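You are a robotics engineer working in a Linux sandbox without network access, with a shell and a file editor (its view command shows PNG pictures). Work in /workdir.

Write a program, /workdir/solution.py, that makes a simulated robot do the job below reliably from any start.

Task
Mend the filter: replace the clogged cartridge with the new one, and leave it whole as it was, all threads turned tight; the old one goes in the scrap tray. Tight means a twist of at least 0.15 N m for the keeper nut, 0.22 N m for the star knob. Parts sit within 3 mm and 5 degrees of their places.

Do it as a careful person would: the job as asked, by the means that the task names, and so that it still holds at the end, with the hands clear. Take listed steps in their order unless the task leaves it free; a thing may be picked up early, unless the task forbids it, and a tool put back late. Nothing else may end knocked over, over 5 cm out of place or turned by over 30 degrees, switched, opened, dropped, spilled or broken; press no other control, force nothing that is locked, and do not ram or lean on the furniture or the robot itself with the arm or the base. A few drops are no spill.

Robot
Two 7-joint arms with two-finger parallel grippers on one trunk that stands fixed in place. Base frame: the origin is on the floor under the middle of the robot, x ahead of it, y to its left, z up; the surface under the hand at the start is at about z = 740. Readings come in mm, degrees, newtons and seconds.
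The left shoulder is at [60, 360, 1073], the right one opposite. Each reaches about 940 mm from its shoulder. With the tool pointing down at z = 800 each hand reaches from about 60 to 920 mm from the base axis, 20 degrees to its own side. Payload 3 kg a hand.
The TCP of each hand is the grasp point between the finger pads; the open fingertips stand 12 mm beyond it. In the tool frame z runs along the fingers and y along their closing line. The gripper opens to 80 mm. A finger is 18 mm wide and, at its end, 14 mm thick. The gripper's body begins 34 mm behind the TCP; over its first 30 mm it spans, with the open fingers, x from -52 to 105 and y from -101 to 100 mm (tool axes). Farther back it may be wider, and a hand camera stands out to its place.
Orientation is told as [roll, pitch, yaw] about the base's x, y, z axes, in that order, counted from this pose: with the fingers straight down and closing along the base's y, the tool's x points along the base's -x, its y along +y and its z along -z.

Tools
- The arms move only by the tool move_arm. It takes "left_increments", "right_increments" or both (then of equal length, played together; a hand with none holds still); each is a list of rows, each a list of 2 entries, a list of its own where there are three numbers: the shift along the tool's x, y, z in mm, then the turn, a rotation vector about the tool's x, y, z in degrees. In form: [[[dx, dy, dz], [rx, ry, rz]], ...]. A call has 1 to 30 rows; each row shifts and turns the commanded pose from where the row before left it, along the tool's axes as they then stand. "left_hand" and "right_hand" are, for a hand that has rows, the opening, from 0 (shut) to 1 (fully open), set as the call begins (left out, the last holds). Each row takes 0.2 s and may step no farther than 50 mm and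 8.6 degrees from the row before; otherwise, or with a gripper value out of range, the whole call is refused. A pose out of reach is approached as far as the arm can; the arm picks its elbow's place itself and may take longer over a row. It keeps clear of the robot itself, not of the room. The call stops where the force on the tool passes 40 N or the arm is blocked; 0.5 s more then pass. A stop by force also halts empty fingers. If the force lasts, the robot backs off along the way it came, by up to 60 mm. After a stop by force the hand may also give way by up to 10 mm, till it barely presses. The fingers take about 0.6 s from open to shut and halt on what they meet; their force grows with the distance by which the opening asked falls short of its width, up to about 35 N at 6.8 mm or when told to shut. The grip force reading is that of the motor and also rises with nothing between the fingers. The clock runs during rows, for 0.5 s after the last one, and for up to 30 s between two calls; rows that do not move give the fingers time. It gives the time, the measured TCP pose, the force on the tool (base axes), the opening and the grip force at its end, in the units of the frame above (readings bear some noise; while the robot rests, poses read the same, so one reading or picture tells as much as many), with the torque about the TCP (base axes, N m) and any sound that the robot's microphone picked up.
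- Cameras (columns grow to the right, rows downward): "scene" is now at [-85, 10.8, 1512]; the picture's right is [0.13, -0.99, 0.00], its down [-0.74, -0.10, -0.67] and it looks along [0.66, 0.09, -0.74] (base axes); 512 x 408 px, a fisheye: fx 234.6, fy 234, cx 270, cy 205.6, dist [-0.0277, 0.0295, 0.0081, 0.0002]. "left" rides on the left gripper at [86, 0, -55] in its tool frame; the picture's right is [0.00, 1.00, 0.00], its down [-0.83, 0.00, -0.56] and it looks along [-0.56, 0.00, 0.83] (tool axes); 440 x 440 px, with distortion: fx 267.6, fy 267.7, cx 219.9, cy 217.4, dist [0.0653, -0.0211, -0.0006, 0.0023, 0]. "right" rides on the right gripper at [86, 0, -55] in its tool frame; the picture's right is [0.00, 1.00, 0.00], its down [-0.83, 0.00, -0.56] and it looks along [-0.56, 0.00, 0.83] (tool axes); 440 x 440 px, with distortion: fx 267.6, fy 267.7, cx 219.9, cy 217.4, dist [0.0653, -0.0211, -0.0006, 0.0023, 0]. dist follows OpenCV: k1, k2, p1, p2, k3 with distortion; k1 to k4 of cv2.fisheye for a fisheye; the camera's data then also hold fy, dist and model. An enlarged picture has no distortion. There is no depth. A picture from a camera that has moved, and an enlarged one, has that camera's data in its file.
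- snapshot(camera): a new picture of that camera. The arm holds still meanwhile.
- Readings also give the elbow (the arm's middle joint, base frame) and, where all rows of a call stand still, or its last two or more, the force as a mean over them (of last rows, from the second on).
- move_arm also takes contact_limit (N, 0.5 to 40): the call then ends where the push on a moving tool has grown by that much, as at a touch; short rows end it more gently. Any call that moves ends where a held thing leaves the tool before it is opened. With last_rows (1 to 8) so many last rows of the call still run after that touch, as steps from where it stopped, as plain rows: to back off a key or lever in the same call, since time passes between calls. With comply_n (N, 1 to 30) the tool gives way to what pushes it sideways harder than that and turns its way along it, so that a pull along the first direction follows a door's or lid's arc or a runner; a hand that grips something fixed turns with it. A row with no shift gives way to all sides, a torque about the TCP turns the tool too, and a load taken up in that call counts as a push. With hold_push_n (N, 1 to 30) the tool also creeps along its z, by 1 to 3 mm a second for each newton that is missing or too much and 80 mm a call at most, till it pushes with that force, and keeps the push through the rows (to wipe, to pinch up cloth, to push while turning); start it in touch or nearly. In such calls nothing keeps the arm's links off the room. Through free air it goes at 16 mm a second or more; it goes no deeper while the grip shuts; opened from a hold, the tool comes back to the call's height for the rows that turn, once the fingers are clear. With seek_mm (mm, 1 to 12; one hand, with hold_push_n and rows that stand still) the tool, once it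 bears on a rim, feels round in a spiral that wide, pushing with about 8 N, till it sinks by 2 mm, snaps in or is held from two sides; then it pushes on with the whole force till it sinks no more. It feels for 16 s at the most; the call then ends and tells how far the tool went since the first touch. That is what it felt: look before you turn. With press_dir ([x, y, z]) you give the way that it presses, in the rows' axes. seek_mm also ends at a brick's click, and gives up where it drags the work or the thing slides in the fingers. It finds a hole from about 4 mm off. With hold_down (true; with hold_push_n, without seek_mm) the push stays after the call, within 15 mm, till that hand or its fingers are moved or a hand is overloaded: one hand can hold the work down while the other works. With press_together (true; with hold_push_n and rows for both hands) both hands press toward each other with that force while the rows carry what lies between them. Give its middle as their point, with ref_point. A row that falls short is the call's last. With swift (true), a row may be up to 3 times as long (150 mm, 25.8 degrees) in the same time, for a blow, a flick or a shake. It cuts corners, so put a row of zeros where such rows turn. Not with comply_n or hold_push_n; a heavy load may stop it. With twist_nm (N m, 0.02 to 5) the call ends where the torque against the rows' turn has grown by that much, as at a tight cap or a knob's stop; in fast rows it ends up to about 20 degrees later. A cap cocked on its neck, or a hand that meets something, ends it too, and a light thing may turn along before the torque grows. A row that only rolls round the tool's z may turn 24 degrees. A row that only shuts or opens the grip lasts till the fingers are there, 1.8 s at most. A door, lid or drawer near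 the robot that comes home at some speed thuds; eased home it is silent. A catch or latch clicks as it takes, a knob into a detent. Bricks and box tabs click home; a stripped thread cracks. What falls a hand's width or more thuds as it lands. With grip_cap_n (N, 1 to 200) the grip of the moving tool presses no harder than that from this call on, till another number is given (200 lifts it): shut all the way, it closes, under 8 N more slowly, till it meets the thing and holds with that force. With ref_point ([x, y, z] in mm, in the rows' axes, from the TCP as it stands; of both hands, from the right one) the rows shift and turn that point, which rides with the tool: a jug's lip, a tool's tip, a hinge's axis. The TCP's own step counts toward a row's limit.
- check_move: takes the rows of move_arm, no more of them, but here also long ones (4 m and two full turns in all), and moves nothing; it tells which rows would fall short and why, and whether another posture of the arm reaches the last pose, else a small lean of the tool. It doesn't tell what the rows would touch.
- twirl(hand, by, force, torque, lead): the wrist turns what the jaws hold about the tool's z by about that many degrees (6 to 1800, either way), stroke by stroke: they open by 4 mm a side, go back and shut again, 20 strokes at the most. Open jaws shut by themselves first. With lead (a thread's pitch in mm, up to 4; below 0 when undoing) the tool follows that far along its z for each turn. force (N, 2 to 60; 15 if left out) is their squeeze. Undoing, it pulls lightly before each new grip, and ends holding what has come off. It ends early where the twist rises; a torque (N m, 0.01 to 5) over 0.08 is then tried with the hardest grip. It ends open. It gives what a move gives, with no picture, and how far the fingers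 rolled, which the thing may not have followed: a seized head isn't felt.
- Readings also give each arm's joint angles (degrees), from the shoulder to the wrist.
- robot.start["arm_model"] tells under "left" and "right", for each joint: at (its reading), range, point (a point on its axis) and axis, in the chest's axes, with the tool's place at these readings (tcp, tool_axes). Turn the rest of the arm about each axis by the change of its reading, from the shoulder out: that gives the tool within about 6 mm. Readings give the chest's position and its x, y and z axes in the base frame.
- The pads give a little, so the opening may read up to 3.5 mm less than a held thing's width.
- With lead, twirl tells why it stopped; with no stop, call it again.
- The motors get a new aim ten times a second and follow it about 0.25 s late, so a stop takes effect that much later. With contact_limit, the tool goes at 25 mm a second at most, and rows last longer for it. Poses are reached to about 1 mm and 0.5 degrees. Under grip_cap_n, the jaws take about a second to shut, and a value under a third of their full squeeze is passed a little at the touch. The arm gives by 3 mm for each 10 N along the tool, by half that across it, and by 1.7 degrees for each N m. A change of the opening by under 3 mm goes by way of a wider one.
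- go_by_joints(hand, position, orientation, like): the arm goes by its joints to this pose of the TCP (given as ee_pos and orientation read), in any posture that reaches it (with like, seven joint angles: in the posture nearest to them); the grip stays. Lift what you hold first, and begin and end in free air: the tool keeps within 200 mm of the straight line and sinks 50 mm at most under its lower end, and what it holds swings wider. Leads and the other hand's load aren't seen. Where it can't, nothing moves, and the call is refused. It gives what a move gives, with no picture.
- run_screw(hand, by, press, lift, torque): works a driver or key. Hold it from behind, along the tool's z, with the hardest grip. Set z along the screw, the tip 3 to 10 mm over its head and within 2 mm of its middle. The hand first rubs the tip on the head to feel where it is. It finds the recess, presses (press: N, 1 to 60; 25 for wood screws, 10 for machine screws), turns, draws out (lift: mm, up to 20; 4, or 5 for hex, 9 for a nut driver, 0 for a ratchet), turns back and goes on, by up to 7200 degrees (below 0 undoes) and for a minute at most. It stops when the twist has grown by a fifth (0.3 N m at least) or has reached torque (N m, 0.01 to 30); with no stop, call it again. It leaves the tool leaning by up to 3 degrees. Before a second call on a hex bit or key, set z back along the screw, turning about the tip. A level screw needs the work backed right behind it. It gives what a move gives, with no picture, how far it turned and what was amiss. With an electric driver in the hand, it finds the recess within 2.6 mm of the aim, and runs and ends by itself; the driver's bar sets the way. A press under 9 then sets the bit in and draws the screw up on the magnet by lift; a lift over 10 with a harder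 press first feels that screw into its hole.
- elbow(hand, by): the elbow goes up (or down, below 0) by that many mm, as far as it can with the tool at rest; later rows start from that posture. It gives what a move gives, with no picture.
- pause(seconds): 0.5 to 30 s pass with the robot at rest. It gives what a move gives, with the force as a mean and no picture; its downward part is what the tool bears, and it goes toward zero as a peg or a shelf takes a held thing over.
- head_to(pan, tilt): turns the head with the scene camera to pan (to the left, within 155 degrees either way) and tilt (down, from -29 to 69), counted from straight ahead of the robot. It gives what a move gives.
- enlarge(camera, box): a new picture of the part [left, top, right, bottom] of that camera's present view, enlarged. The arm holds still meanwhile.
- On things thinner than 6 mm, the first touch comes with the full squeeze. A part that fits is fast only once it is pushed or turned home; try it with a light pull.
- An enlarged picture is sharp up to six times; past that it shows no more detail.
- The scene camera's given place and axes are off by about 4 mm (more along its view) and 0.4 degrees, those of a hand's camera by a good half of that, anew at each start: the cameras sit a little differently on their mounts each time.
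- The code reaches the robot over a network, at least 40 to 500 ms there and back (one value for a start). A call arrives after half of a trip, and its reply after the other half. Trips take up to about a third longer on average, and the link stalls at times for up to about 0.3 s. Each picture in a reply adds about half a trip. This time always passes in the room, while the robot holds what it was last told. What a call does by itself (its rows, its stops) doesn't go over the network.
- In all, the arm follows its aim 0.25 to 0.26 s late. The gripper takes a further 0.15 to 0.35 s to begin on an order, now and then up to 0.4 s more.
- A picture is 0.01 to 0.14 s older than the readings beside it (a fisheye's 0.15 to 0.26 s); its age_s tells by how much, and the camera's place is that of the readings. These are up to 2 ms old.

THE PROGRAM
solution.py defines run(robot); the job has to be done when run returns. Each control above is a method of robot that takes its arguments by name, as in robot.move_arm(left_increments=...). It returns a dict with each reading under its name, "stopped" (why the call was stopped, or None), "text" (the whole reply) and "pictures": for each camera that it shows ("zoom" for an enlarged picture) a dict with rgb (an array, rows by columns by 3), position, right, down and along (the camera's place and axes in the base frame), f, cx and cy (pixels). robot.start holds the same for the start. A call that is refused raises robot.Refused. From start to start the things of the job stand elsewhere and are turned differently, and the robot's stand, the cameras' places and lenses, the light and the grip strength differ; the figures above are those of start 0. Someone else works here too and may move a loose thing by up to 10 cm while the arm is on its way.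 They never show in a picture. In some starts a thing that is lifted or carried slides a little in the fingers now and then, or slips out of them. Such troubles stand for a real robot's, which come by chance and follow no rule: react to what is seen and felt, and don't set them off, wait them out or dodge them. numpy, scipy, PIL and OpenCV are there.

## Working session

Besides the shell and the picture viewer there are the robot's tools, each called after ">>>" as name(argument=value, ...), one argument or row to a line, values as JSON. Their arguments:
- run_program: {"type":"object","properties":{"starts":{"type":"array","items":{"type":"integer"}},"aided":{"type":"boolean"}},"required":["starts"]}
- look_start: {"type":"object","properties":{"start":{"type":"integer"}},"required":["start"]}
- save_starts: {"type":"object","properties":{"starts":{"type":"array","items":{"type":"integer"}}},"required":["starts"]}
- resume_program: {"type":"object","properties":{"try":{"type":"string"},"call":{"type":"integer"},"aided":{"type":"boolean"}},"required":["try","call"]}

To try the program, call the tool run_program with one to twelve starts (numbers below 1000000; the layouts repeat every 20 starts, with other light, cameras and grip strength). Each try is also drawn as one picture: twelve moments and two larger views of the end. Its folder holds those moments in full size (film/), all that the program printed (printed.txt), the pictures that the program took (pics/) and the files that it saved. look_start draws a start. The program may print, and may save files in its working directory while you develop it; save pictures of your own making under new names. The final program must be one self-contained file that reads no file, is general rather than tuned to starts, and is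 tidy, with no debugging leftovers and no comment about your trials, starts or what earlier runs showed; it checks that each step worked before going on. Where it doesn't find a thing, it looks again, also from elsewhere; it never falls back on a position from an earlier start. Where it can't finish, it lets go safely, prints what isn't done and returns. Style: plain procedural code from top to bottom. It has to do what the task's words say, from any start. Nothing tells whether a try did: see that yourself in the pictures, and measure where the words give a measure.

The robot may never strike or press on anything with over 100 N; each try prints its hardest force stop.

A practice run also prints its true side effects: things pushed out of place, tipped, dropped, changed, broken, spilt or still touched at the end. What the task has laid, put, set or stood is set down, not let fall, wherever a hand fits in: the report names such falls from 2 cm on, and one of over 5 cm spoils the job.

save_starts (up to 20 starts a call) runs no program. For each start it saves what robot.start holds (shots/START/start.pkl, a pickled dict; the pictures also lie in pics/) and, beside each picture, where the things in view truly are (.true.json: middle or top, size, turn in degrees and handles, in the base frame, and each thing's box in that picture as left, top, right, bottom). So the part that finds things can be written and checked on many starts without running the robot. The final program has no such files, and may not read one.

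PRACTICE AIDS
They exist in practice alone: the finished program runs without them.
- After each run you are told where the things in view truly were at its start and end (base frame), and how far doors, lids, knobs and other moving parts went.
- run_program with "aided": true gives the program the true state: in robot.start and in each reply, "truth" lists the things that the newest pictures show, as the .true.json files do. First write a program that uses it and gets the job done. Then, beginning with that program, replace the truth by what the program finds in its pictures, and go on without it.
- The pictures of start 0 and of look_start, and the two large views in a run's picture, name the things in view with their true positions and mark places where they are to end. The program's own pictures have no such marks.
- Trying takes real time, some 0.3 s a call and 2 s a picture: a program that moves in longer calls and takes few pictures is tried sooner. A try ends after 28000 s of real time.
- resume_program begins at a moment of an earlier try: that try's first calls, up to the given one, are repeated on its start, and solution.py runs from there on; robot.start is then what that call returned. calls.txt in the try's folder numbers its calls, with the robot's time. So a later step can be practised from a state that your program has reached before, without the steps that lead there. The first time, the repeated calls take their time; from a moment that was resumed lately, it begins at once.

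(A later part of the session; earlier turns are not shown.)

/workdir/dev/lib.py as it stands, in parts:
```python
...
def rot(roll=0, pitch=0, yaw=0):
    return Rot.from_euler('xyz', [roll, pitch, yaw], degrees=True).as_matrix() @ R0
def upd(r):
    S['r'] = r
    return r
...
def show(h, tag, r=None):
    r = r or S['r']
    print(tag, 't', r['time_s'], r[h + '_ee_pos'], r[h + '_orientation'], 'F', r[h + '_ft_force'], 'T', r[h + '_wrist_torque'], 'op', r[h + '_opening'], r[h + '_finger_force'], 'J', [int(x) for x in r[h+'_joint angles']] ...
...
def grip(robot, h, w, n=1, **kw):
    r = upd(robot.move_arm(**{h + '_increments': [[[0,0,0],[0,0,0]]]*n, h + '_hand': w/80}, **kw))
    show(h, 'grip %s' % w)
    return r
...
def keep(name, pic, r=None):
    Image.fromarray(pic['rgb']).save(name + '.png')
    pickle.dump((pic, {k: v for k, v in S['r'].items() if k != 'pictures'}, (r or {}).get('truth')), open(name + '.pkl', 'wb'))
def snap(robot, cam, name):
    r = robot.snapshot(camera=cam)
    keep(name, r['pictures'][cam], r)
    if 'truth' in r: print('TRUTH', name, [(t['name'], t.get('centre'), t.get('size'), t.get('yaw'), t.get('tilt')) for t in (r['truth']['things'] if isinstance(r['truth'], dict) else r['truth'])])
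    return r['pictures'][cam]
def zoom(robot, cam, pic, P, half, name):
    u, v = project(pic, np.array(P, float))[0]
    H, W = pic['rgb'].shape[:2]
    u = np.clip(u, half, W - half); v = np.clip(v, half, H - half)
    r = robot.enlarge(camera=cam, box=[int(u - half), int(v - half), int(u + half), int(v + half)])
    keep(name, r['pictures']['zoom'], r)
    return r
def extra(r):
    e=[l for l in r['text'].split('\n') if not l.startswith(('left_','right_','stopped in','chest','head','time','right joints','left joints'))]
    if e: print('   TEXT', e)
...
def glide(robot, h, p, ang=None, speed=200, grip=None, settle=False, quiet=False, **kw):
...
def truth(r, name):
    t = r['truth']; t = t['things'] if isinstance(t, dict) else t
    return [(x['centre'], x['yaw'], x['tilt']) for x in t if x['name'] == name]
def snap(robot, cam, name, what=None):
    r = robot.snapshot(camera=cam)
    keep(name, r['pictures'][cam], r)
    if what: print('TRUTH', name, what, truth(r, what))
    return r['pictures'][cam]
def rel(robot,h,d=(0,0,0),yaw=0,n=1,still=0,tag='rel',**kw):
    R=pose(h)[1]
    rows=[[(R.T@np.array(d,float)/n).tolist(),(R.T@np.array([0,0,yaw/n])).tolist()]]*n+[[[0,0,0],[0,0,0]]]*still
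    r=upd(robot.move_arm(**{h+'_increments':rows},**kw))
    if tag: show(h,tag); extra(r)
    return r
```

```bash
cd /workdir/runs/009_start0; grep -v "^grip" printed.txt | sed 's/ J \[[^]]*\]//; s/ stop None//' | cut -c1-220 | head -22
```

```text
TRUTH nutend keeper nut [([685.0, 0.0, 863.0], 87.0, 0)]
turn t 1230.2 [685.3, -1.0, 872.7] [0.3, 42.9, -83.5] F [-0.7, -0.3, 0.3] T [0.17, 0.03, 0.04] op 29.9 35.0
[-0.1, 42.9, -63.6] 31.1 [0.03, 0.05, 0.02, 0.03, 0.04] [([685.0, 0.0, 863.0], 59.0, 0)]
[-0.1, 42.9, -67.7] 31.1 [-0.03, 0.07, -0.06, 0.09, 0.04] [([685.0, 0.0, 863.0], 55.0, 0)]
[0.0, 42.8, -71.8] 31.1 [0.08, 0.01, 0.07, 0.02, 0.07] [([685.0, 0.0, 863.0], 51.0, 0)]
[-0.2, 42.8, -75.8] 31.1 [-0.08, -0.05, 0.17, 0.19, -0.21] [([685.0, 0.0, 863.0], 47.0, 0)]
[-0.2, 42.8, -79.9] 31.1 [0.21, 0.05, 0.06, 0.07, 0.04] [([685.0, 0.0, 863.0], 43.0, 0)]
[0.4, 42.9, -83.6] 31.1 [0.19, 0.16, -0.04, 0.16, 0.31] [([685.0, 0.0, 863.0], 39.0, 0)]
[0.4, 42.8, -87.4] 31.1 [0.39, 0.11, 0.0, 0.37, -0.23] [([685.0, 0.0, 863.0], 36.0, 0)]
[0.3, 42.9, -91.8] 31.1 [-0.01, -0.15, 0.27, -0.14, 0.11] [([685.0, 0.0, 863.0], 35.0, 0)]
[0.3, 42.9, -95.7] 31.0 [0.32, -0.14, -0.17, -0.02, 0.28] [([685.0, 0.0, 863.0], 35.0, 0)]
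[0.1, 42.9, -100.2] 30.3 [-0.19, -0.26, -0.38, -0.3, -0.32] [([685.0, 0.0, 863.0], 35.0, 0)]
[0.2, 43.0, -104.0] 30.2 [-0.16, -0.3, -0.34, -0.05, 0.02] [([685.0, 0.0, 863.0], 35.0, 0)]
[0.3, 42.9, -108.0] 29.7 [0.17, 0.22, 0.3, 0.33, 0.24] [([685.0, 0.0, 863.0], 34.0, 0)]
[0.3, 42.9, -111.8] 29.8 [0.44, 0.41, 0.28, -0.26, 0.27] [([685.0, 0.0, 863.0], 32.0, 0)]
[0.1, 42.9, -115.7] 29.8 [0.42, -0.02, 0.11, 0.26, -0.32] [([685.0, 0.0, 863.0], 29.0, 0)]
[0.0, 42.9, -119.6] 29.7 [0.35, -0.11, 0.05, 0.54, -0.22] [([685.0, 0.0, 863.0], 26.0, 0)]
[0.2, 42.8, -123.4] 30.2 [0.67, 0.63, 0.12, 0.21, 0.22] [([685.0, 0.0, 863.0], 24.0, 0)]
[-0.3, 43.1, -63.9] 30.9 [0.04, -0.2, 0.31, 0.34, 0.35] [([685.0, 0.0, 863.0], 24.0, 0)]
[-0.3, 43.0, -67.9] 30.9 [0.02, 0.37, 0.29, 0.29, 0.24] [([685.0, 0.0, 863.0], 23.0, 0)]
[-0.1, 43.1, -72.0] 30.8 [0.22, 0.27, 0.21, 0.16, 0.21] [([685.0, 0.0, 863.0], 23.0, 0)]
[0.0, 43.0, -76.2] 30.3 [0.14, 0.2, -0.01, -0.34, 0.08] [([685.0, 0.0, 863.0], 24.0, 0)]
```

```bash
cd /workdir; tail -1 runs/008_start0/calls.txt; 
cat dev/lib.py > solution.py; cat >> solution.py <<'EOF'
def run(robot):
    upd(robot.start)
    h='right'
    rel(robot,h,(0,0,-.3),-60,12,still=2,tag='turn')
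    grip(robot,h,50)
    glide(robot,h,[685,-3,960])
    glide(robot,h,[620,-479,960],[0,0,0])
    glide(robot,h,[620,-479,865.5],speed=80,settle=True)
    grip(robot,h,0)
    glide(robot,h,[620,-479,1065])
    glide(robot,h,[685,0,1065],settle=True); snap(robot,h,'bowl5','filter bowl')
    glide(robot,h,[685,0,950],speed=60,settle=True)
    glide(robot,h,[685,0,885],speed=20,contact_limit=6); snap(robot,h,'bowl6','filter bowl')
    grip(robot,h,50)
    glide(robot,h,[685,0,960])
    glide(robot,h,[562,-220,960],[0,0,0])
    glide(robot,h,[562,-220,790])
    glide(robot,h,[562,-220,753.5],speed=50,settle=True)
    grip(robot,h,0)
    glide(robot,h,[562,-220,945])
    glide(robot,h,[685,0,945],settle=True); snap(robot,h,'collar5','sealing collar')
    glide(robot,h,[685,0,900],speed=20,contact_limit=6); snap(robot,h,'collar6','sealing collar')
    grip(robot,h,50)
    glide(robot,h,[685,0,960])
    glide(robot,h,[559,-120,960],[0,0,0])
    glide(robot,h,[559,-120,790])
    glide(robot,h,[559,-120,753.5],speed=50,settle=True)
    grip(robot,h,0)
    glide(robot,h,[559,-120,945])
    glide(robot,h,[685,0,945],[0,0,150],settle=True); snap(robot,h,'knob5','star knob')
    glide(robot,h,[685,0,920],speed=10,contact_limit=4); snap(robot,h,'knob6','star knob')
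    for i in range(3):
        r = upd(robot.twirl(hand='right', by=1800, force=20, lead=1.25, torque=0.35)); show('right','twirl'); extra(r)
        snap(robot,h,'knob7','star knob')
        if r['stopped']: break
    glide(robot,h,[685,0,919.5],[0,0,60],settle=True)
    grip(robot,h,0)
    for d in [-2]*10+[2]*16:
        r=rel(robot,h,(0,0,0),d,2,still=1,tag=None); extra(r)
        T=[]
        for j in range(5):
            r=upd(robot.pause(seconds=.5)); T.append(r['right_wrist_torque'][2]); extra(r)
        print(r['right_orientation'],r['right_opening'],T,truth(robot.snapshot(camera=h),'star knob'))
EOF
```

```text
588 1246.8 s snapshot
```

>>> resume_program(
  try="008_start0",
  call=570,
  aided=true,
)

```text
start 0: the program ran to its end; ended at 1655 s after 232 calls; force stops 0; side effects: rf knob is still touched; picture: runs/010_start0/film.png
truly, at the start (base frame, mm): new cartridge middle [655.0, 234.0, 765.0], turned 123.0 degrees; carbon block middle [685.0, 0.0, 838.0], turned -90.0 degrees; filter bowl middle [685.0, 0.0, 833.0], turned -90.0 degrees; sealing collar middle [685.0, 0.0, 901.0], turned -90.0 degrees; star knob middle [685.0, 0.0, 914.0], turned -90.0 degrees; clogged cartridge middle [685.0, 0.0, 795.0], turned -90.0 degrees; scrap top [700.0, -270.0, 744.0], turned -90.0 degrees; scrap tray middle [700.0, -270.0, 752.0], turned -90.0 degrees
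truly, at the end (base frame, mm): new cartridge middle [685.0, -1.0, 795.0], turned 122.0 degrees; carbon block middle [685.0, -1.0, 838.0], turned -90.0 degrees; filter bowl middle [685.0, 0.0, 833.0], turned -90.0 degrees; sealing collar middle [685.0, 0.0, 901.0], turned -90.0 degrees; star knob middle [685.0, 0.0, 914.0], turned 72.0 degrees; clogged cartridge middle [700.0, -250.0, 769.0], turned -90.0 degrees; scrap top [700.0, -270.0, 744.0], turned -90.0 degrees; scrap tray middle [700.0, -270.0, 752.0], turned -90.0 degrees; leaflet middle [970.0, 249.0, 873.0], turned -93.0 degrees
stop None
grip 0 t 1471.2 [685.0, -0.0, 920.5] [0.0, -0.3, 60.2] F [1.5, 0.3, 0.6] T [-0.1, 0.01, -0.13] op 33.0 35.5 J [18, 40, 14, 82, -10, 57, -24] stop None
[0.0, -0.2, 58.0] 33.0 [-0.08, 0.05, 0.18, -0.12, 0.14] [([685.0, 0.0, 914.0], 40.0, 0)]
[0.0, -0.3, 55.9] 33.0 [0.01, -0.14, -0.17, -0.05, 0.19] [([685.0, 0.0, 914.0], 39.0, 0)]
[0.0, -0.3, 54.0] 33.0 [0.26, 0.11, 0.26, 0.15, -0.1] [([685.0, 0.0, 914.0], 39.0, 0)]
[0.0, -0.3, 51.8] 33.4 [0.33, 0.21, 0.21, -0.09, -0.18] [([685.0, 0.0, 914.0], 39.0, 0)]
[0.0, -0.2, 49.9] 32.9 [0.1, 0.16, 0.06, -0.16, -0.19] [([685.0, 0.0, 914.0], 39.0, 0)]
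[0.0, -0.1, 48.0] 32.8 [-0.03, 0.09, 0.06, 0.08, -0.22] [([685.0, 0.0, 914.0], 39.0, 0)]
[0.0, -0.1, 46.0] 32.5 [0.06, -0.01, 0.01, -0.03, -0.25] [([685.0, 0.0, 914.0], 39.0, 0)]
[0.0, -0.1, 43.7] 32.2 [0.03, 0.02, -0.04, 0.04, -0.22] [([685.0, 0.0, 914.0], 40.0, 0)]
[0.0, 0.0, 41.8] 32.1 [-0.18, 0.17, -0.34, -0.12, 0.04] [([685.0, 0.0, 914.0], 40.0, 0)]
[0.0, 0.0, 40.2] 32.1 [-0.01, -0.26, 0.12, 0.06, -0.23] [([685.0, 0.0, 914.0], 40.0, 0)]
[0.1, 0.0, 41.9] 32.1 [0.19, -0.3, 0.24, 0.1, -0.28] [([685.0, 0.0, 914.0], 41.0, 0)]
[0.1, -0.1, 44.0] 32.1 [-0.19, 0.27, 0.08, -0.28, -0.01] [([685.0, 0.0, 914.0], 44.0, 0)]
[0.1, 0.0, 45.8] 32.1 [-0.17, -0.25, 0.11, 0.17, -0.15] [([685.0, 0.0, 914.0], 45.0, 0)]
[0.0, -0.1, 48.1] 32.1 [0.0, -0.05, 0.02, 0.07, -0.13] [([685.0, 0.0, 914.0], 48.0, 0)]
[0.0, -0.1, 49.9] 32.1 [-0.12, -0.07, 0.05, -0.01, -0.18] [([685.0, 0.0, 914.0], 49.0, 0)]
[-0.1, -0.4, 51.9] 32.1 [-0.08, -0.17, 0.0, -0.03, -0.04] [([685.0, 0.0, 914.0], 51.0, 0)]
[-0.2, -0.6, 53.8] 32.1 [-0.05, -0.09, -0.03, -0.02, -0.01] [([685.0, 0.0, 914.0], 53.0, 0)]
[-0.3, -0.5, 55.7] 32.1 [-0.04, -0.09, -0.01, -0.05, -0.08] [([685.0, 0.0, 914.0], 55.0, 0)]
[-0.1, -0.2, 57.8] 32.1 [-0.08, -0.04, -0.04, -0.03, -0.05] [([685.0, 0.0, 914.0], 58.0, 0)]
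[-0.1, -0.3, 59.8] 32.1 [-0.03, 0.02, -0.01, -0.08, -0.04] [([685.0, 0.0, 914.0], 60.0, 0)]
[0.0, -0.2, 61.8] 32.1 [-0.05, 0.0, -0.02, -0.06, -0.07] [([685.0, 0.0, 914.0], 62.0, 0)]
[0.0, -0.2, 64.1] 32.1 [-0.08, -0.03, -0.06, -0.03, -0.02] [([685.0, 0.0, 914.0], 64.0, 0)]
[0.0, -0.2, 65.9] 32.1 [-0.05, -0.04, -0.03, -0.05, -0.07] [([685.0, 0.0, 914.0], 66.0, 0)]
[0.0, -0.2, 67.7] 32.1 [-0.05, -0.03, -0.03, 0.0, 0.02] [([685.0, 0.0, 914.0], 68.0, 0)]
[0.0, -0.2, 69.9] 32.1 [-0.03, -0.03, 0.0, -0.07, 0.03] [([685.0, 0.0, 914.0], 70.0, 0)]
[0.0, -0.2, 72.0] 32.1 [-0.06, -0.02, -0.05, -0.03, -0.03] [([685.0, 0.0, 914.0], 72.0, 0)]
```

```bash
cd /workdir/runs/010_start0; grep -v "^grip\|^glide.*None$\|^\[" printed.txt | sed 's/ J \[[^]]*\]//; s/ stop None//' | cut -c1-320 | head -32; grep "^\[" printed.txt | head -4
```

```text
turn t 1227.0 [685.5, 0.8, 878.0] [0.2, 43.3, -118.9] F [3.8, 2.0, -0.8] T [0.06, 0.1, 0.68] op 29.8 35.0
TRUTH bowl5 filter bowl [([687.0, 0.0, 1003.0], -90.0, 0)]
glide [685.   0. 885.] [0. 0. 0.] t 1255.4 [684.3, 0.1, 895.6] [0.2, 0.0, 0.2] F [-0.2, 0.0, 0.1] T [0.01, -0.03, 0.01] op 31.5 35.2 stop stopped in row 17 (right hand): TOUCH's line, as far along as 
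TRUTH bowl6 filter bowl [([685.0, 0.0, 834.0], -90.0, 0)]
TRUTH collar5 sealing collar [([685.0, 0.0, 938.0], -90.0, 1)]
glide [685.   0. 900.] [0. 0. 0.] t 1276.3 [683.9, -0.2, 913.1] [0.0, 0.1, 0.1] F [0.4, 0.1, 0.1] T [0.01, -0.01, 0.0] op 25.3 34.5 stop stopped in row 12 (right hand): TOUCH's line, as far along as 
TRUTH collar6 sealing collar [([684.0, 0.0, 905.0], -90.0, 1)]
TRUTH knob5 star knob [([685.0, 0.0, 939.0], 58.0, 0)]
glide [685.   0. 920.] [  0.   0. 150.] t 1300.3 [684.7, -0.0, 927.4] [0.2, 0.1, 150.2] F [0.5, -1.3, 0.2] T [0.01, 0.06, -0.03] op 33.2 35.3 stop stopped in row 12 (right hand): TOUCH's line, as far along as 
TRUTH knob6 star knob [([685.0, 0.0, 921.0], 58.0, 0)]
twirl t 1369.5 [684.8, 0.5, 923.3] [-0.1, -0.1, -81.0] F [0.1, -0.4, 0.5] T [0.0, -0.01, -0.02] op 51.7 0.1
   TEXT ['fingers rolled: 1130.0', 'strokes: 7']
TRUTH knob7 star knob [([685.0, 0.0, 917.0], 6.0, 0)]
twirl t 1436.1 [684.8, 0.3, 920.5] [-0.9, 0.1, -81.6] F [0.1, 0.7, -0.8] T [0.02, -0.04, 0.0] op 51.6 0.0
   TEXT ['fingers rolled: 900.0', 'strokes: 6']
TRUTH knob7 star knob [([685.0, 0.0, 914.0], -175.0, 0)]
twirl t 1465.0 [684.7, 0.0, 920.3] [-0.1, 0.8, -9.0] F [-0.2, -0.8, 0.1] T [-0.02, -0.01, 0.01] op 51.6 0.2 stop the twist at the wrist rose to the torque asked for
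   TEXT ['fingers rolled: 135.0', 'strokes: 3', 'stopped: the twist at the wrist rose to the torque asked for']
TRUTH knob7 star knob [([685.0, 0.0, 914.0], 42.0, 0)]
[0.0, -0.2, 58.0] 33.0 [-0.08, 0.05, 0.18, -0.12, 0.14] [([685.0, 0.0, 914.0], 40.0, 0)]
[0.0, -0.3, 55.9] 33.0 [0.01, -0.14, -0.17, -0.05, 0.19] [([685.0, 0.0, 914.0], 39.0, 0)]
[0.0, -0.3, 54.0] 33.0 [0.26, 0.11, 0.26, 0.15, -0.1] [([685.0, 0.0, 914.0], 39.0, 0)]
[0.0, -0.3, 51.8] 33.4 [0.33, 0.21, 0.21, -0.09, -0.18] [([685.0, 0.0, 914.0], 39.0, 0)]
```

```bash
cd /workdir; cat dev/lib.py > solution.py; cat >> solution.py <<'EOF'
def aim(P, ang, dist):
    """TCP place at which the hand camera looks at P from dist"""
    R=rot(*ang); d=np.array([-0.62,0,0.785])
    return np.array(P)-R@(np.array([86,0,-55])+d*dist)
def run(robot):
    upd(robot.start)
    h='right'; g='left'
    F=np.array(truth(robot.start,'star knob')[0][0])+[0,0,8]
    c=np.array(truth(robot.start,'new cartridge')[0][0]); print('START',F,c)
    glide(robot,g,[430,420,1150],[0,0,0],quiet=True)
    for i,(ang,d) in enumerate([([0,0,0],260),([0,0,0],140),([0,0,90],140),([0,0,180],140),([0,0,-70],140),([0,34,-90],140),([0,34,-90],260)]):
        glide(robot,h,aim(F,ang,d),ang,quiet=True)
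        pic=snap(robot,h,'cal%d'%i); zoom(robot,h,pic,F,int(267*26/d)+10,'cal%dz'%i)
    glide(robot,h,[480,-300,1150],[0,0,0],quiet=True); snap(robot,h,'overR')
    spots=[[480,330],[470,120],[560,400],[450,230],[500,330]]
    for k,s in enumerate(spots):
        for j in range(3):
            yaw=np.degrees(np.arctan2(F[1]-c[1],F[0]-c[0])) if np.linalg.norm((F-c)[:2])<160 else 0
            glide(robot,g,[c[0],c[1],980],[0,0,yaw],grip=78,quiet=True)
            r=robot.snapshot(camera=g); keep('far%d_%d'%(k,j),r['pictures'][g],r); t0=truth(r,'new cartridge')
            if t0 and np.linalg.norm(np.array(t0[0][0])-c)>4: print('MOVED early',c,t0); c=np.array(t0[0][0]); continue
            r=glide(robot,g,[c[0],c[1],830],quiet=True)
            r=robot.snapshot(camera=g); keep('near%d_%d'%(k,j),r['pictures'][g],r); t=truth(r,'new cartridge')
            if t and np.linalg.norm(np.array(t[0][0])-c)>4: print('MOVED late',c,t); glide(robot,g,[c[0],c[1],980],quiet=True); c=np.array(t[0][0]); continue
            break
        glide(robot,g,[c[0],c[1],780],speed=50,quiet=True)
        r=upd(robot.move_arm(left_increments=[[[0,0,0],[0,0,0]]],left_hand=0)); print('GRIP',r['left_opening'],r['left_finger_force'],r['stopped'])
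        if r['left_opening']<45: return
        for p in ([c[0],c[1],1000],s+[1000],s+[800]):
            r=glide(robot,g,p,quiet=True)
            r2=robot.snapshot(camera=g); t=truth(r2,'new cartridge')
            print(' held',r['time_s'],r['left_opening'],[(np.round(np.array(x[0])-r['left_ee_pos']).tolist(),x[2]) for x in t])
            if r['stopped'] or r['left_opening']<45:
                robot.pause(seconds=3); r=robot.snapshot(camera=g); print('LOST',truth(r,'new cartridge')); keep('lost',r['pictures'][g],r); return
        upd(robot.move_arm(left_increments=[[[0,0,4],[0,0,0]]]*8,contact_limit=3))
        upd(robot.move_arm(left_increments=[[[0,0,0],[0,0,0]]],left_hand=1))
        glide(robot,g,s+[980],quiet=True); c=np.array(s+[765.])
        glide(robot,g,[430,420,1150],[0,0,0],quiet=True)
EOF
```

```text
(no output)
```

>>> run_program(
  starts=[1,2,3,4,5,6,7,9,10,11,13,14],
  aided=true,
)

```text
start 1: the program ran to its end; ended at 191 s after 105 calls; force stops 0; side effects: none; picture: runs/011_start1/film.png
truly, at the start (base frame, mm): new cartridge middle [714.0, 367.0, 765.0], turned 49.0 degrees; carbon block middle [685.0, 50.0, 838.0], turned -90.0 degrees; filter bowl middle [685.0, 50.0, 833.0], turned -90.0 degrees; sealing collar middle [685.0, 50.0, 901.0], turned -90.0 degrees; star knob middle [685.0, 50.0, 914.0], turned -90.0 degrees; clogged cartridge middle [685.0, 50.0, 795.0], turned -90.0 degrees; scrap top [700.0, -220.0, 744.0], turned -90.0 degrees; scrap tray middle [700.0, -220.0, 752.0], turned -90.0 degrees
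truly, at the end (base frame, mm): new cartridge middle [499.0, 331.0, 765.0], turned 45.0 degrees; carbon block middle [685.0, 50.0, 838.0], turned -90.0 degrees; filter bowl middle [685.0, 50.0, 833.0], turned -90.0 degrees; keeper nut middle [685.0, 50.0, 863.0], turned -90.0 degrees; star knob middle [685.0, 50.0, 914.0], turned -90.0 degrees; clogged cartridge middle [685.0, 50.0, 795.0], turned -90.0 degrees; scrap top [700.0, -220.0, 744.0], turned -90.0 degrees
START [685.  50. 922.] [714. 367. 765.]
GRIP 50.5 40.2 None
 held 57.0 50.5 [([-1.0, 0.0, -16.0], 0)]
 held 60.3 50.5 [([-1.0, 1.0, -17.0], 0)]
 held 63.4 50.5 [([-1.0, -0.0, -16.0], 0)]
GRIP 50.3 40.2 None
 held 85.8 50.3 [([-1.0, -0.0, -16.0], 0)]
 held 88.8 50.3 [([-1.0, 0.0, -16.0], 0)]
 held 91.8 50.3 [([-0.0, -0.0, -15.0], 0)]
GRIP 50.2 39.6 None
 held 116.0 49.9 [([-0.0, 0.0, -14.0], 0)]
 held 119.6 49.9 [([0.0, 0.0, -15.0], 0)]
 held 122.6 49.9 [([-0.0, 0.0, -14.0], 0)]
GRIP 50.0 40.1 None
 held 145.7 50.0 [([0.0, 0.0, -16.0], 0)]
 held 148.7 50.0 [([0.0, 0.0, -16.0], 0)]
 held 151.7 50.0 [([-0.0, 1.0, -16.0], 0)]
GRIP 49.9 39.9 None
 held 175.3 49.9 [([-1.0, 0.0, -15.0], 0)]
 held 178.0 49.9 [([-1.0, -0.0, -15.0], 0)]
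 held 181.1 49.9 [([-0.0, 0.0, -14.0], 0)]

start 2: the program ran to its end; ended at 183 s after 105 calls; force stops 0; side effects: none; picture: runs/011_start2/film.png
truly, at the start (base frame, mm): new cartridge middle [711.0, 150.0, 765.0], turned -49.0 degrees; carbon block middle [685.0, 50.0, 838.0], turned -90.0 degrees; filter bowl middle [685.0, 50.0, 833.0], turned -90.0 degrees; sealing collar middle [685.0, 50.0, 901.0], turned -90.0 degrees; star knob middle [685.0, 50.0, 914.0], turned -90.0 degrees; clogged cartridge middle [685.0, 50.0, 795.0], turned -90.0 degrees; scrap top [700.0, -220.0, 744.0], turned -90.0 degrees; scrap tray middle [700.0, -220.0, 752.0], turned -90.0 degrees
truly, at the end (base frame, mm): new cartridge middle [498.0, 330.0, 765.0], turned -47.0 degrees; carbon block middle [685.0, 50.0, 838.0], turned -90.0 degrees; filter bowl middle [685.0, 50.0, 833.0], turned -90.0 degrees; keeper nut middle [685.0, 50.0, 863.0], turned -90.0 degrees; star knob middle [685.0, 50.0, 914.0], turned -90.0 degrees; clogged cartridge middle [685.0, 50.0, 795.0], turned -90.0 degrees; scrap top [700.0, -220.0, 744.0], turned -90.0 degrees
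START [685.  50. 922.] [711. 150. 765.]
GRIP 51.3 33.9 None
 held 54.9 51.3 [([0.0, -1.0, -17.0], 0)]
 held 58.4 51.3 [([0.0, -1.0, -17.0], 0)]
 held 61.2 51.3 [([-1.0, -1.0, -17.0], 0)]
GRIP 50.4 33.5 None
 held 84.3 50.4 [([1.0, -0.0, -16.0], 0)]
 held 87.2 50.4 [([1.0, 0.0, -15.0], 0)]
 held 90.0 50.4 [([1.0, 0.0, -15.0], 0)]
GRIP 50.2 34.3 None
 held 113.0 50.2 [([-0.0, 0.0, -15.0], 0)]
 held 116.5 50.2 [([0.0, 0.0, -15.0], 0)]
 held 119.3 50.2 [([-0.0, 0.0, -15.0], 0)]
GRIP 50.1 33.5 None
 held 141.2 50.1 [([-2.0, 0.0, -15.0], 0)]
 held 144.1 50.1 [([-0.0, -0.0, -14.0], 0)]
 held 146.9 50.1 [([-1.0, 1.0, -15.0], 0)]
GRIP 50.2 34.0 None
 held 169.2 50.1 [([-2.0, -0.0, -15.0], 0)]
 held 171.6 50.1 [([-2.0, 0.0, -15.0], 0)]
 held 174.5 50.1 [([-3.0, 0.0, -14.0], 0)]

start 3: the program ran to its end; ended at 175 s after 112 calls; force stops 0; side effects: none; picture: runs/011_start3/film.png
truly, at the start (base frame, mm): new cartridge middle [744.0, 147.0, 765.0], turned -101.0 degrees; carbon block middle [685.0, 0.0, 838.0], turned -90.0 degrees; filter bowl middle [685.0, 0.0, 833.0], turned -90.0 degrees; sealing collar middle [685.0, 0.0, 901.0], turned -90.0 degrees; star knob middle [685.0, 0.0, 914.0], turned -90.0 degrees; clogged cartridge middle [685.0, 0.0, 795.0], turned -90.0 degrees; scrap top [700.0, -270.0, 744.0], turned -90.0 degrees; scrap tray middle [700.0, -270.0, 752.0], turned -90.0 degrees; leaflet middle [913.0, 345.0, 873.0], turned -88.0 degrees
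truly, at the end (base frame, mm): new cartridge middle [500.0, 329.0, 765.0], turned -101.0 degrees; carbon block middle [685.0, 0.0, 838.0], turned -90.0 degrees; filter bowl middle [685.0, 0.0, 833.0], turned -90.0 degrees; sealing collar middle [685.0, 0.0, 901.0], turned -90.0 degrees; star knob middle [685.0, 0.0, 914.0], turned -90.0 degrees; clogged cartridge middle [685.0, 0.0, 795.0], turned -90.0 degrees; scrap top [700.0, -270.0, 744.0], turned -90.0 degrees
START [685.   0. 922.] [744. 147. 765.]
GRIP 50.7 40.8 None
 held 50.5 50.7 [([-1.0, -2.0, -14.0], 0)]
 held 53.6 50.7 [([-1.0, -1.0, -15.0], 0)]
 held 56.1 50.7 [([-1.0, -1.0, -15.0], 0)]
MOVED late [480. 330. 765.] [([559.0, 303.0, 765.0], -99.0, 0)]
GRIP 50.9 40.0 None
 held 84.0 50.9 [([1.0, 0.0, -14.0], 0)]
 held 86.5 50.9 [([1.0, 0.0, -12.0], 0)]
 held 89.0 50.9 [([1.0, 0.0, -14.0], 0)]
GRIP 50.7 40.0 None
 held 110.3 50.7 [([3.0, -0.0, -14.0], 0)]
 held 113.4 50.7 [([3.0, 0.0, -15.0], 0)]
 held 115.9 50.7 [([2.0, 0.0, -14.0], 0)]
MOVED early [560. 400. 765.] [([564.0, 401.0, 765.0], -100.0, 0)]
GRIP 50.7 40.0 None
 held 137.2 50.7 [([-2.0, -0.0, -16.0], 0)]
 held 139.7 50.7 [([-2.0, 0.0, -16.0], 0)]
 held 142.2 50.7 [([-2.0, -0.0, -16.0], 0)]
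GRIP 50.3 39.5 None
 held 162.5 50.8 [([0.0, -0.0, -18.0], 0)]
 held 164.6 50.8 [([1.0, 0.0, -18.0], 0)]
 held 167.0 50.8 [([1.0, -0.0, -18.0], 0)]

start 4: the program ran to its end; ended at 98 s after 67 calls; force stops 0; side effects: none; picture: runs/011_start4/film.png
truly, at the start (base frame, mm): new cartridge middle [678.0, 385.0, 765.0], turned -104.0 degrees; carbon block middle [685.0, 100.0, 838.0], turned -90.0 degrees; filter bowl middle [685.0, 100.0, 833.0], turned -90.0 degrees; sealing collar middle [685.0, 100.0, 901.0], turned -90.0 degrees; star knob middle [685.0, 100.0, 914.0], turned -90.0 degrees; clogged cartridge middle [685.0, 100.0, 795.0], turned -90.0 degrees; scrap top [700.0, -170.0, 744.0], turned -90.0 degrees; scrap tray middle [700.0, -170.0, 752.0], turned -90.0 degrees
truly, at the end (base frame, mm): new cartridge middle [475.0, 52.0, 766.0], turned -175.0 degrees; carbon block middle [685.0, 100.0, 838.0], turned -90.0 degrees; filter bowl middle [685.0, 100.0, 833.0], turned -90.0 degrees; sealing collar middle [685.0, 100.0, 901.0], turned -90.0 degrees; star knob middle [685.0, 100.0, 914.0], turned -90.0 degrees; clogged cartridge middle [685.0, 100.0, 795.0], turned -90.0 degrees; scrap top [700.0, -170.0, 744.0], turned -90.0 degrees; scrap tray middle [700.0, -170.0, 752.0], turned -90.0 degrees
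START [685. 100. 922.] [678. 385. 765.]
GRIP 49.9 43.3 None
 held 46.0 49.9 [([-1.0, -0.0, -15.0], 0)]
 held 48.3 49.9 [([-1.0, 1.0, -15.0], 0)]
 held 50.7 49.9 [([-1.0, 0.0, -15.0], 0)]
GRIP 49.9 42.8 None
 held 69.4 49.9 [([-2.0, 0.0, -16.0], 0)]
 held 71.7 49.9 [([-3.0, 0.0, -16.0], 0)]
 held 74.1 49.9 [([-2.0, 0.0, -16.0], 0)]
GRIP 49.6 43.3 None
glide [ 470.  120. 1000.] [0. 0. 0.] t 94.4 [471.6, 120.1, 985.4] [0.3, 0.1, 0.0] F [0.1, 0.1, -0.4] T [-0.05, 0.02, -0.02] op 0.1 33.5 J [12, -5, 18, 138, 2, 47, 28] stop stopped in row 9 (left hand): the held thing left the tool; the commanded pose is now the measured one
 held 94.4 0.1 [([3.0, -68.0, -219.0], 90)]
LOST [([475.0, 52.0, 766.0], -175.0, 90)]

start 5: the program ran to its end; ended at 180 s after 105 calls; force stops 0; side effects: none; picture: runs/011_start5/film.png
truly, at the start (base frame, mm): new cartridge middle [512.0, 215.0, 765.0], turned -130.0 degrees; carbon block middle [635.0, 150.0, 838.0], turned -90.0 degrees; filter bowl middle [635.0, 150.0, 833.0], turned -90.0 degrees; sealing collar middle [635.0, 150.0, 901.0], turned -90.0 degrees; star knob middle [635.0, 150.0, 914.0], turned -90.0 degrees; clogged cartridge middle [635.0, 150.0, 795.0], turned -90.0 degrees; scrap top [650.0, -120.0, 744.0], turned -90.0 degrees
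truly, at the end (base frame, mm): new cartridge middle [501.0, 330.0, 765.0], turned -134.0 degrees; carbon block middle [635.0, 150.0, 838.0], turned -90.0 degrees; filter bowl middle [635.0, 150.0, 833.0], turned -90.0 degrees; star knob middle [635.0, 150.0, 914.0], turned -90.0 degrees; clogged cartridge middle [635.0, 150.0, 795.0], turned -90.0 degrees; scrap top [650.0, -120.0, 744.0], turned -90.0 degrees
START [635. 150. 922.] [512. 215. 765.]
GRIP 50.0 37.6 None
 held 53.0 50.0 [([-0.0, -0.0, -16.0], 0)]
 held 55.4 50.0 [([0.0, -1.0, -16.0], 0)]
 held 58.2 50.0 [([-0.0, 0.0, -16.0], 0)]
GRIP 50.3 36.9 None
 held 80.0 50.3 [([0.0, -0.0, -14.0], 0)]
 held 83.1 50.3 [([-1.0, 0.0, -14.0], 0)]
 held 85.9 50.3 [([0.0, 0.0, -13.0], 0)]
GRIP 50.3 37.1 None
 held 109.1 50.3 [([0.0, 0.0, -16.0], 0)]
 held 112.6 50.3 [([0.0, 0.0, -16.0], 0)]
 held 115.4 50.3 [([-0.0, 0.0, -16.0], 0)]
GRIP 50.1 37.7 None
 held 137.2 50.1 [([-0.0, -0.0, -15.0], 0)]
 held 140.0 50.1 [([-0.0, 0.0, -15.0], 0)]
 held 142.9 50.1 [([-1.0, -0.0, -16.0], 0)]
GRIP 50.1 36.5 None
 held 165.2 50.1 [([0.0, 1.0, -14.0], 0)]
 held 167.7 50.1 [([0.0, -0.0, -15.0], 0)]
 held 170.5 50.1 [([1.0, 0.0, -14.0], 0)]

start 6: the program ran to its end; ended at 159 s after 105 calls; force stops 0; side effects: none; picture: runs/011_start6/film.png
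truly, at the start (base frame, mm): new cartridge middle [625.0, 236.0, 765.0], turned -62.0 degrees; carbon block middle [635.0, 50.0, 838.0], turned -90.0 degrees; filter bowl middle [635.0, 50.0, 833.0], turned -90.0 degrees; sealing collar middle [635.0, 50.0, 901.0], turned -90.0 degrees; star knob middle [635.0, 50.0, 914.0], turned -90.0 degrees; clogged cartridge middle [635.0, 50.0, 795.0], turned -90.0 degrees; scrap top [650.0, -220.0, 744.0], turned -90.0 degrees; scrap tray middle [650.0, -220.0, 752.0], turned -90.0 degrees; leaflet middle [836.0, 373.0, 873.0], turned -76.0 degrees
truly, at the end (base frame, mm): new cartridge middle [496.0, 330.0, 765.0], turned -63.0 degrees; carbon block middle [635.0, 50.0, 838.0], turned -90.0 degrees; filter bowl middle [635.0, 50.0, 833.0], turned -90.0 degrees; star knob middle [635.0, 50.0, 914.0], turned -90.0 degrees; clogged cartridge middle [635.0, 50.0, 795.0], turned -90.0 degrees; scrap top [650.0, -220.0, 744.0], turned -90.0 degrees; scrap tray middle [650.0, -220.0, 752.0], turned -90.0 degrees
START [635.  50. 922.] [625. 236. 765.]
GRIP 51.2 28.8 None
 held 46.8 51.2 [([1.0, -0.0, -17.0], 0)]
 held 49.2 51.2 [([0.0, 1.0, -17.0], 0)]
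 held 51.6 51.2 [([1.0, -0.0, -18.0], 0)]
GRIP 51.6 29.3 None
 held 71.0 51.6 [([-0.0, 0.0, -16.0], 0)]
 held 73.6 51.6 [([-0.0, 0.0, -16.0], 0)]
 held 76.0 51.6 [([0.0, -0.0, -16.0], 0)]
GRIP 51.5 29.4 None
 held 96.9 51.5 [([0.0, 0.0, -15.0], 0)]
 held 99.9 51.5 [([1.0, -0.0, -15.0], 0)]
 held 102.3 51.5 [([-0.0, 0.0, -14.0], 0)]
GRIP 51.4 29.3 None
 held 122.0 51.4 [([-1.0, -0.0, -16.0], 0)]
 held 124.4 51.4 [([-2.0, 0.0, -16.0], 0)]
 held 126.8 51.4 [([-1.0, 0.0, -17.0], 0)]
GRIP 51.5 28.7 None
 held 146.7 51.5 [([-3.0, -0.0, -15.0], 0)]
 held 148.7 51.5 [([-3.0, 0.0, -15.0], 0)]
 held 151.1 51.5 [([-3.0, -0.0, -14.0], 0)]

start 7: the program ran to its end; ended at 187 s after 110 calls; force stops 0; side effects: none; picture: runs/011_start7/film.png
truly, at the start (base frame, mm): new cartridge middle [812.0, 176.0, 765.0], turned -159.0 degrees; carbon block middle [735.0, 50.0, 838.0], turned -90.0 degrees; filter bowl middle [735.0, 50.0, 833.0], turned -90.0 degrees; sealing collar middle [735.0, 50.0, 901.0], turned -90.0 degrees; star knob middle [735.0, 50.0, 914.0], turned -90.0 degrees; clogged cartridge middle [735.0, 50.0, 795.0], turned -90.0 degrees; scrap top [750.0, -220.0, 744.0], turned -90.0 degrees
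truly, at the end (base frame, mm): new cartridge middle [500.0, 332.0, 765.0], turned -162.0 degrees; carbon block middle [735.0, 50.0, 838.0], turned -90.0 degrees; filter bowl middle [735.0, 50.0, 833.0], turned -90.0 degrees; sealing collar middle [735.0, 50.0, 901.0], turned -90.0 degrees; keeper nut middle [735.0, 50.0, 863.0], turned -90.0 degrees; star knob middle [735.0, 50.0, 914.0], turned -90.0 degrees; clogged cartridge middle [735.0, 50.0, 795.0], turned -90.0 degrees; scrap top [750.0, -220.0, 744.0], turned -90.0 degrees
START [735.  50. 922.] [812. 176. 765.]
GRIP 51.1 45.0 None
 held 53.7 51.1 [([-1.0, -2.0, -16.0], 0)]
 held 57.2 51.2 [([-0.0, -2.0, -16.0], 0)]
 held 60.0 51.2 [([-1.0, -2.0, -16.0], 0)]
MOVED late [480. 330. 765.] [([425.0, 304.0, 765.0], -159.0, 0)]
GRIP 50.8 45.4 None
 held 90.2 50.8 [([0.0, 1.0, -15.0], 0)]
 held 93.0 50.8 [([0.0, 1.0, -15.0], 0)]
 held 95.7 50.8 [([-0.0, -0.0, -14.0], 0)]
GRIP 50.5 44.6 None
 held 118.5 50.5 [([0.0, -0.0, -14.0], 0)]
 held 121.9 50.5 [([0.0, 0.0, -14.0], 0)]
 held 124.6 50.5 [([-0.0, 0.0, -15.0], 0)]
GRIP 50.7 44.7 None
 held 146.1 50.7 [([-0.0, -0.0, -16.0], 0)]
 held 148.8 50.7 [([0.0, 0.0, -16.0], 0)]
 held 151.6 50.7 [([-0.0, -0.0, -17.0], 0)]
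GRIP 50.1 44.8 None
 held 173.2 50.1 [([1.0, 0.0, -14.0], 0)]
 held 175.6 50.1 [([1.0, 0.0, -15.0], 0)]
 held 178.3 50.1 [([-0.0, 0.0, -14.0], 0)]

start 9: the program ran to its end; ended at 171 s after 105 calls; force stops 0; side effects: none; picture: runs/011_start9/film.png
truly, at the start (base frame, mm): new cartridge middle [627.0, 226.0, 765.0], turned -162.0 degrees; carbon block middle [635.0, 50.0, 838.0], turned -90.0 degrees; filter bowl middle [635.0, 50.0, 833.0], turned -90.0 degrees; sealing collar middle [635.0, 50.0, 901.0], turned -90.0 degrees; star knob middle [635.0, 50.0, 914.0], turned -90.0 degrees; clogged cartridge middle [635.0, 50.0, 795.0], turned -90.0 degrees; scrap top [650.0, -220.0, 744.0], turned -90.0 degrees; scrap tray middle [650.0, -220.0, 752.0], turned -90.0 degrees
truly, at the end (base frame, mm): new cartridge middle [499.0, 329.0, 765.0], turned -164.0 degrees; carbon block middle [635.0, 50.0, 838.0], turned -90.0 degrees; filter bowl middle [635.0, 50.0, 833.0], turned -90.0 degrees; star knob middle [635.0, 50.0, 914.0], turned -90.0 degrees; clogged cartridge middle [635.0, 50.0, 795.0], turned -90.0 degrees; scrap top [650.0, -220.0, 744.0], turned -90.0 degrees; scrap tray middle [650.0, -220.0, 752.0], turned -90.0 degrees
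START [635.  50. 922.] [627. 226. 765.]
GRIP 50.4 39.0 None
 held 50.9 50.4 [([-2.0, 0.0, -14.0], 0)]
 held 53.5 50.4 [([-2.0, -0.0, -15.0], 0)]
 held 56.2 50.4 [([-2.0, 0.0, -15.0], 0)]
GRIP 50.2 38.5 None
 held 76.6 50.2 [([-1.0, 0.0, -16.0], 0)]
 held 79.3 50.2 [([-0.0, 0.0, -16.0], 0)]
 held 82.0 50.2 [([-1.0, 0.0, -15.0], 0)]
GRIP 50.2 38.8 None
 held 104.2 50.2 [([-1.0, -0.0, -15.0], 0)]
 held 107.4 50.2 [([-2.0, -0.0, -15.0], 0)]
 held 110.2 50.2 [([-2.0, 0.0, -15.0], 0)]
GRIP 50.1 38.9 None
 held 131.2 50.1 [([-2.0, 0.0, -16.0], 0)]
 held 133.9 50.1 [([-2.0, 0.0, -16.0], 0)]
 held 136.6 49.8 [([-2.0, 0.0, -15.0], 0)]
GRIP 49.9 38.9 None
 held 157.9 49.9 [([-1.0, 0.0, -14.0], 0)]
 held 160.1 49.9 [([-1.0, -0.0, -14.0], 0)]
 held 162.8 49.9 [([-2.0, -0.0, -15.0], 0)]

start 10: the program ran to its end; ended at 183 s after 105 calls; force stops 0; side effects: none; picture: runs/011_start10/film.png
truly, at the start (base frame, mm): new cartridge middle [684.0, 368.0, 765.0], turned 132.0 degrees; carbon block middle [635.0, 50.0, 838.0], turned -90.0 degrees; filter bowl middle [635.0, 50.0, 833.0], turned -90.0 degrees; sealing collar middle [635.0, 50.0, 901.0], turned -90.0 degrees; star knob middle [635.0, 50.0, 914.0], turned -90.0 degrees; clogged cartridge middle [635.0, 50.0, 795.0], turned -90.0 degrees; scrap top [650.0, -220.0, 744.0], turned -90.0 degrees; scrap tray middle [650.0, -220.0, 752.0], turned -90.0 degrees
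truly, at the end (base frame, mm): new cartridge middle [498.0, 330.0, 765.0], turned 135.0 degrees; carbon block middle [635.0, 50.0, 838.0], turned -90.0 degrees; filter bowl middle [635.0, 50.0, 833.0], turned -90.0 degrees; star knob middle [635.0, 50.0, 914.0], turned -90.0 degrees; clogged cartridge middle [635.0, 50.0, 795.0], turned -90.0 degrees; scrap top [650.0, -220.0, 744.0], turned -90.0 degrees; scrap tray middle [650.0, -220.0, 752.0], turned -90.0 degrees
START [635.  50. 922.] [684. 368. 765.]
GRIP 50.2 36.9 None
 held 54.3 50.2 [([-1.0, 0.0, -16.0], 0)]
 held 57.2 50.1 [([-1.0, 0.0, -15.0], 0)]
 held 60.3 50.1 [([-1.0, -0.0, -15.0], 0)]
GRIP 50.4 37.0 None
 held 82.1 50.4 [([-0.0, 0.0, -15.0], 0)]
 held 85.0 50.2 [([-0.0, 0.0, -15.0], 0)]
 held 87.9 50.2 [([-0.0, 0.0, -16.0], 0)]
GRIP 50.2 36.5 None
 held 111.5 50.2 [([-1.0, -0.0, -14.0], 0)]
 held 115.0 49.8 [([-2.0, -0.0, -15.0], 0)]
 held 117.8 49.8 [([-1.0, 0.0, -15.0], 0)]
GRIP 49.5 37.0 None
 held 139.9 49.5 [([-1.0, -1.0, -16.0], 0)]
 held 142.8 49.5 [([-1.0, -0.0, -16.0], 0)]
 held 145.7 49.5 [([-1.0, 0.0, -16.0], 0)]
GRIP 50.0 36.8 None
 held 168.6 50.0 [([-1.0, 0.0, -14.0], 0)]
 held 171.1 50.0 [([-1.0, 0.0, -14.0], 0)]
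 held 173.9 50.0 [([-2.0, 0.0, -14.0], 0)]

start 11: the program ran to its end; ended at 138 s after 104 calls; force stops 0; side effects: none; picture: runs/011_start11/film.png
truly, at the start (base frame, mm): new cartridge middle [592.0, 263.0, 765.0], turned -52.0 degrees; carbon block middle [735.0, 100.0, 838.0], turned -90.0 degrees; filter bowl middle [735.0, 100.0, 833.0], turned -90.0 degrees; sealing collar middle [735.0, 100.0, 901.0], turned -90.0 degrees; star knob middle [735.0, 100.0, 914.0], turned -90.0 degrees; clogged cartridge middle [735.0, 100.0, 795.0], turned -90.0 degrees; scrap top [750.0, -170.0, 744.0], turned -90.0 degrees; scrap tray middle [750.0, -170.0, 752.0], turned -90.0 degrees
truly, at the end (base frame, mm): new cartridge middle [500.0, 331.0, 765.0], turned -49.0 degrees; carbon block middle [735.0, 100.0, 838.0], turned -90.0 degrees; filter bowl middle [735.0, 100.0, 833.0], turned -90.0 degrees; sealing collar middle [735.0, 100.0, 901.0], turned -90.0 degrees; star knob middle [735.0, 100.0, 914.0], turned -90.0 degrees; clogged cartridge middle [735.0, 100.0, 795.0], turned -90.0 degrees; scrap top [750.0, -170.0, 744.0], turned -90.0 degrees
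START [735. 100. 922.] [592. 263. 765.]
GRIP 51.1 43.7 None
 held 30.4 51.1 [([-0.0, 1.0, -15.0], 0)]
 held 32.3 51.1 [([-1.0, -0.0, -15.0], 0)]
 held 34.5 51.1 [([-1.0, -0.0, -15.0], 0)]
GRIP 50.5 43.9 None
 held 52.9 50.5 [([0.0, 0.0, -15.0], 0)]
 held 55.1 50.5 [([1.0, 0.0, -14.0], 0)]
 held 57.4 50.5 [([1.0, -0.0, -14.0], 0)]
GRIP 50.3 44.1 None
 held 77.5 50.3 [([1.0, 1.0, -15.0], 0)]
 held 80.3 50.3 [([1.0, 0.0, -14.0], 0)]
 held 82.6 50.3 [([0.0, 0.0, -15.0], 0)]
GRIP 50.7 44.2 None
 held 101.7 50.7 [([1.0, -0.0, -15.0], 0)]
 held 103.9 50.7 [([0.0, -0.0, -15.0], 0)]
 held 106.2 50.7 [([0.0, -0.0, -15.0], 0)]
GRIP 50.3 43.9 None
 held 125.7 50.3 [([0.0, 0.0, -14.0], 0)]
 held 127.5 50.3 [([0.0, -0.0, -15.0], 0)]
 held 129.8 50.3 [([0.0, 1.0, -15.0], 0)]

start 13: the program ran to its end; ended at 167 s after 112 calls; force stops 0; side effects: none; picture: runs/011_start13/film.png
truly, at the start (base frame, mm): new cartridge middle [559.0, 68.0, 765.0], turned -168.0 degrees; carbon block middle [685.0, 100.0, 838.0], turned -90.0 degrees; filter bowl middle [685.0, 100.0, 833.0], turned -90.0 degrees; sealing collar middle [685.0, 100.0, 901.0], turned -90.0 degrees; star knob middle [685.0, 100.0, 914.0], turned -90.0 degrees; clogged cartridge middle [685.0, 100.0, 795.0], turned -90.0 degrees; scrap top [700.0, -170.0, 744.0], turned -90.0 degrees; scrap tray middle [700.0, -170.0, 752.0], turned -90.0 degrees
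truly, at the end (base frame, mm): new cartridge middle [502.0, 330.0, 765.0], turned -157.0 degrees; carbon block middle [685.0, 100.0, 838.0], turned -90.0 degrees; filter bowl middle [685.0, 100.0, 833.0], turned -90.0 degrees; star knob middle [685.0, 100.0, 914.0], turned -90.0 degrees; clogged cartridge middle [685.0, 100.0, 795.0], turned -90.0 degrees; scrap top [700.0, -170.0, 744.0], turned -90.0 degrees
START [685. 100. 922.] [559.  68. 765.]
GRIP 51.5 30.2 None
 held 47.2 51.5 [([0.0, 0.0, -15.0], 0)]
 held 50.0 51.5 [([1.0, 0.0, -15.0], 0)]
 held 52.4 51.5 [([1.0, -0.0, -15.0], 0)]
GRIP 50.7 30.2 None
 held 71.7 50.7 [([1.0, 0.0, -15.0], 0)]
 held 74.1 50.5 [([1.0, 0.0, -15.0], 0)]
 held 76.5 50.5 [([1.0, -0.0, -15.0], 0)]
GRIP 50.1 29.8 None
 held 97.3 50.1 [([4.0, -0.0, -15.0], 0)]
 held 100.3 50.1 [([4.0, 0.0, -15.0], 0)]
 held 102.7 50.1 [([3.0, -0.0, -15.0], 0)]
MOVED early [560. 400. 765.] [([563.0, 397.0, 765.0], -167.0, 0)]
MOVED late [563. 397. 765.] [([513.0, 342.0, 765.0], -157.0, 0)]
GRIP 51.3 29.9 None
 held 130.1 51.3 [([-0.0, 0.0, -14.0], 0)]
 held 132.1 51.3 [([-0.0, -0.0, -14.0], 0)]
 held 134.5 51.3 [([0.0, -1.0, -14.0], 0)]
GRIP 51.1 30.1 None
 held 154.5 51.1 [([1.0, -0.0, -16.0], 0)]
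 held 156.5 51.1 [([1.0, -1.0, -16.0], 0)]
 held 159.1 51.1 [([2.0, 0.0, -16.0], 0)]

start 14: the program ran to its end; ended at 180 s after 107 calls; force stops 0; side effects: none; picture: runs/011_start14/film.png
truly, at the start (base frame, mm): new cartridge middle [485.0, 120.0, 765.0], turned -49.0 degrees; carbon block middle [685.0, 50.0, 838.0], turned -90.0 degrees; filter bowl middle [685.0, 50.0, 833.0], turned -90.0 degrees; sealing collar middle [685.0, 50.0, 901.0], turned -90.0 degrees; star knob middle [685.0, 50.0, 914.0], turned -90.0 degrees; clogged cartridge middle [685.0, 50.0, 795.0], turned -90.0 degrees; scrap top [700.0, -220.0, 744.0], turned -90.0 degrees
truly, at the end (base frame, mm): new cartridge middle [497.0, 329.0, 765.0], turned -47.0 degrees; carbon block middle [685.0, 50.0, 838.0], turned -90.0 degrees; filter bowl middle [685.0, 50.0, 833.0], turned -90.0 degrees; keeper nut middle [685.0, 50.0, 863.0], turned -90.0 degrees; star knob middle [685.0, 50.0, 914.0], turned -90.0 degrees; clogged cartridge middle [685.0, 50.0, 795.0], turned -90.0 degrees; scrap top [700.0, -220.0, 744.0], turned -90.0 degrees
START [685.  50. 922.] [485. 120. 765.]
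GRIP 50.7 41.9 None
 held 53.1 50.6 [([0.0, -0.0, -14.0], 0)]
 held 55.9 50.6 [([-0.0, -1.0, -14.0], 0)]
 held 58.7 50.6 [([0.0, -0.0, -14.0], 0)]
GRIP 50.6 41.8 None
 held 79.9 50.6 [([2.0, -0.0, -13.0], 0)]
 held 82.7 50.6 [([2.0, -0.0, -14.0], 0)]
 held 85.5 50.6 [([2.0, -0.0, -14.0], 0)]
GRIP 50.0 42.4 None
 held 108.2 50.0 [([5.0, -1.0, -15.0], 0)]
 held 111.6 50.0 [([4.0, -1.0, -15.0], 0)]
 held 114.4 50.0 [([4.0, -0.0, -16.0], 0)]
GRIP 49.8 41.7 None
 held 136.4 49.8 [([5.0, -1.0, -15.0], 0)]
 held 139.2 49.8 [([4.0, -0.0, -15.0], 0)]
 held 141.9 49.8 [([4.0, 0.0, -15.0], 0)]
MOVED early [450. 230. 765.] [([455.0, 231.0, 765.0], -48.0, 0)]
GRIP 50.2 42.1 None
 held 165.6 49.9 [([-1.0, -0.0, -15.0], 0)]
 held 167.9 49.9 [([-1.0, 0.0, -16.0], 0)]
 held 170.7 49.9 [([-1.0, 0.0, -15.0], 0)]
```

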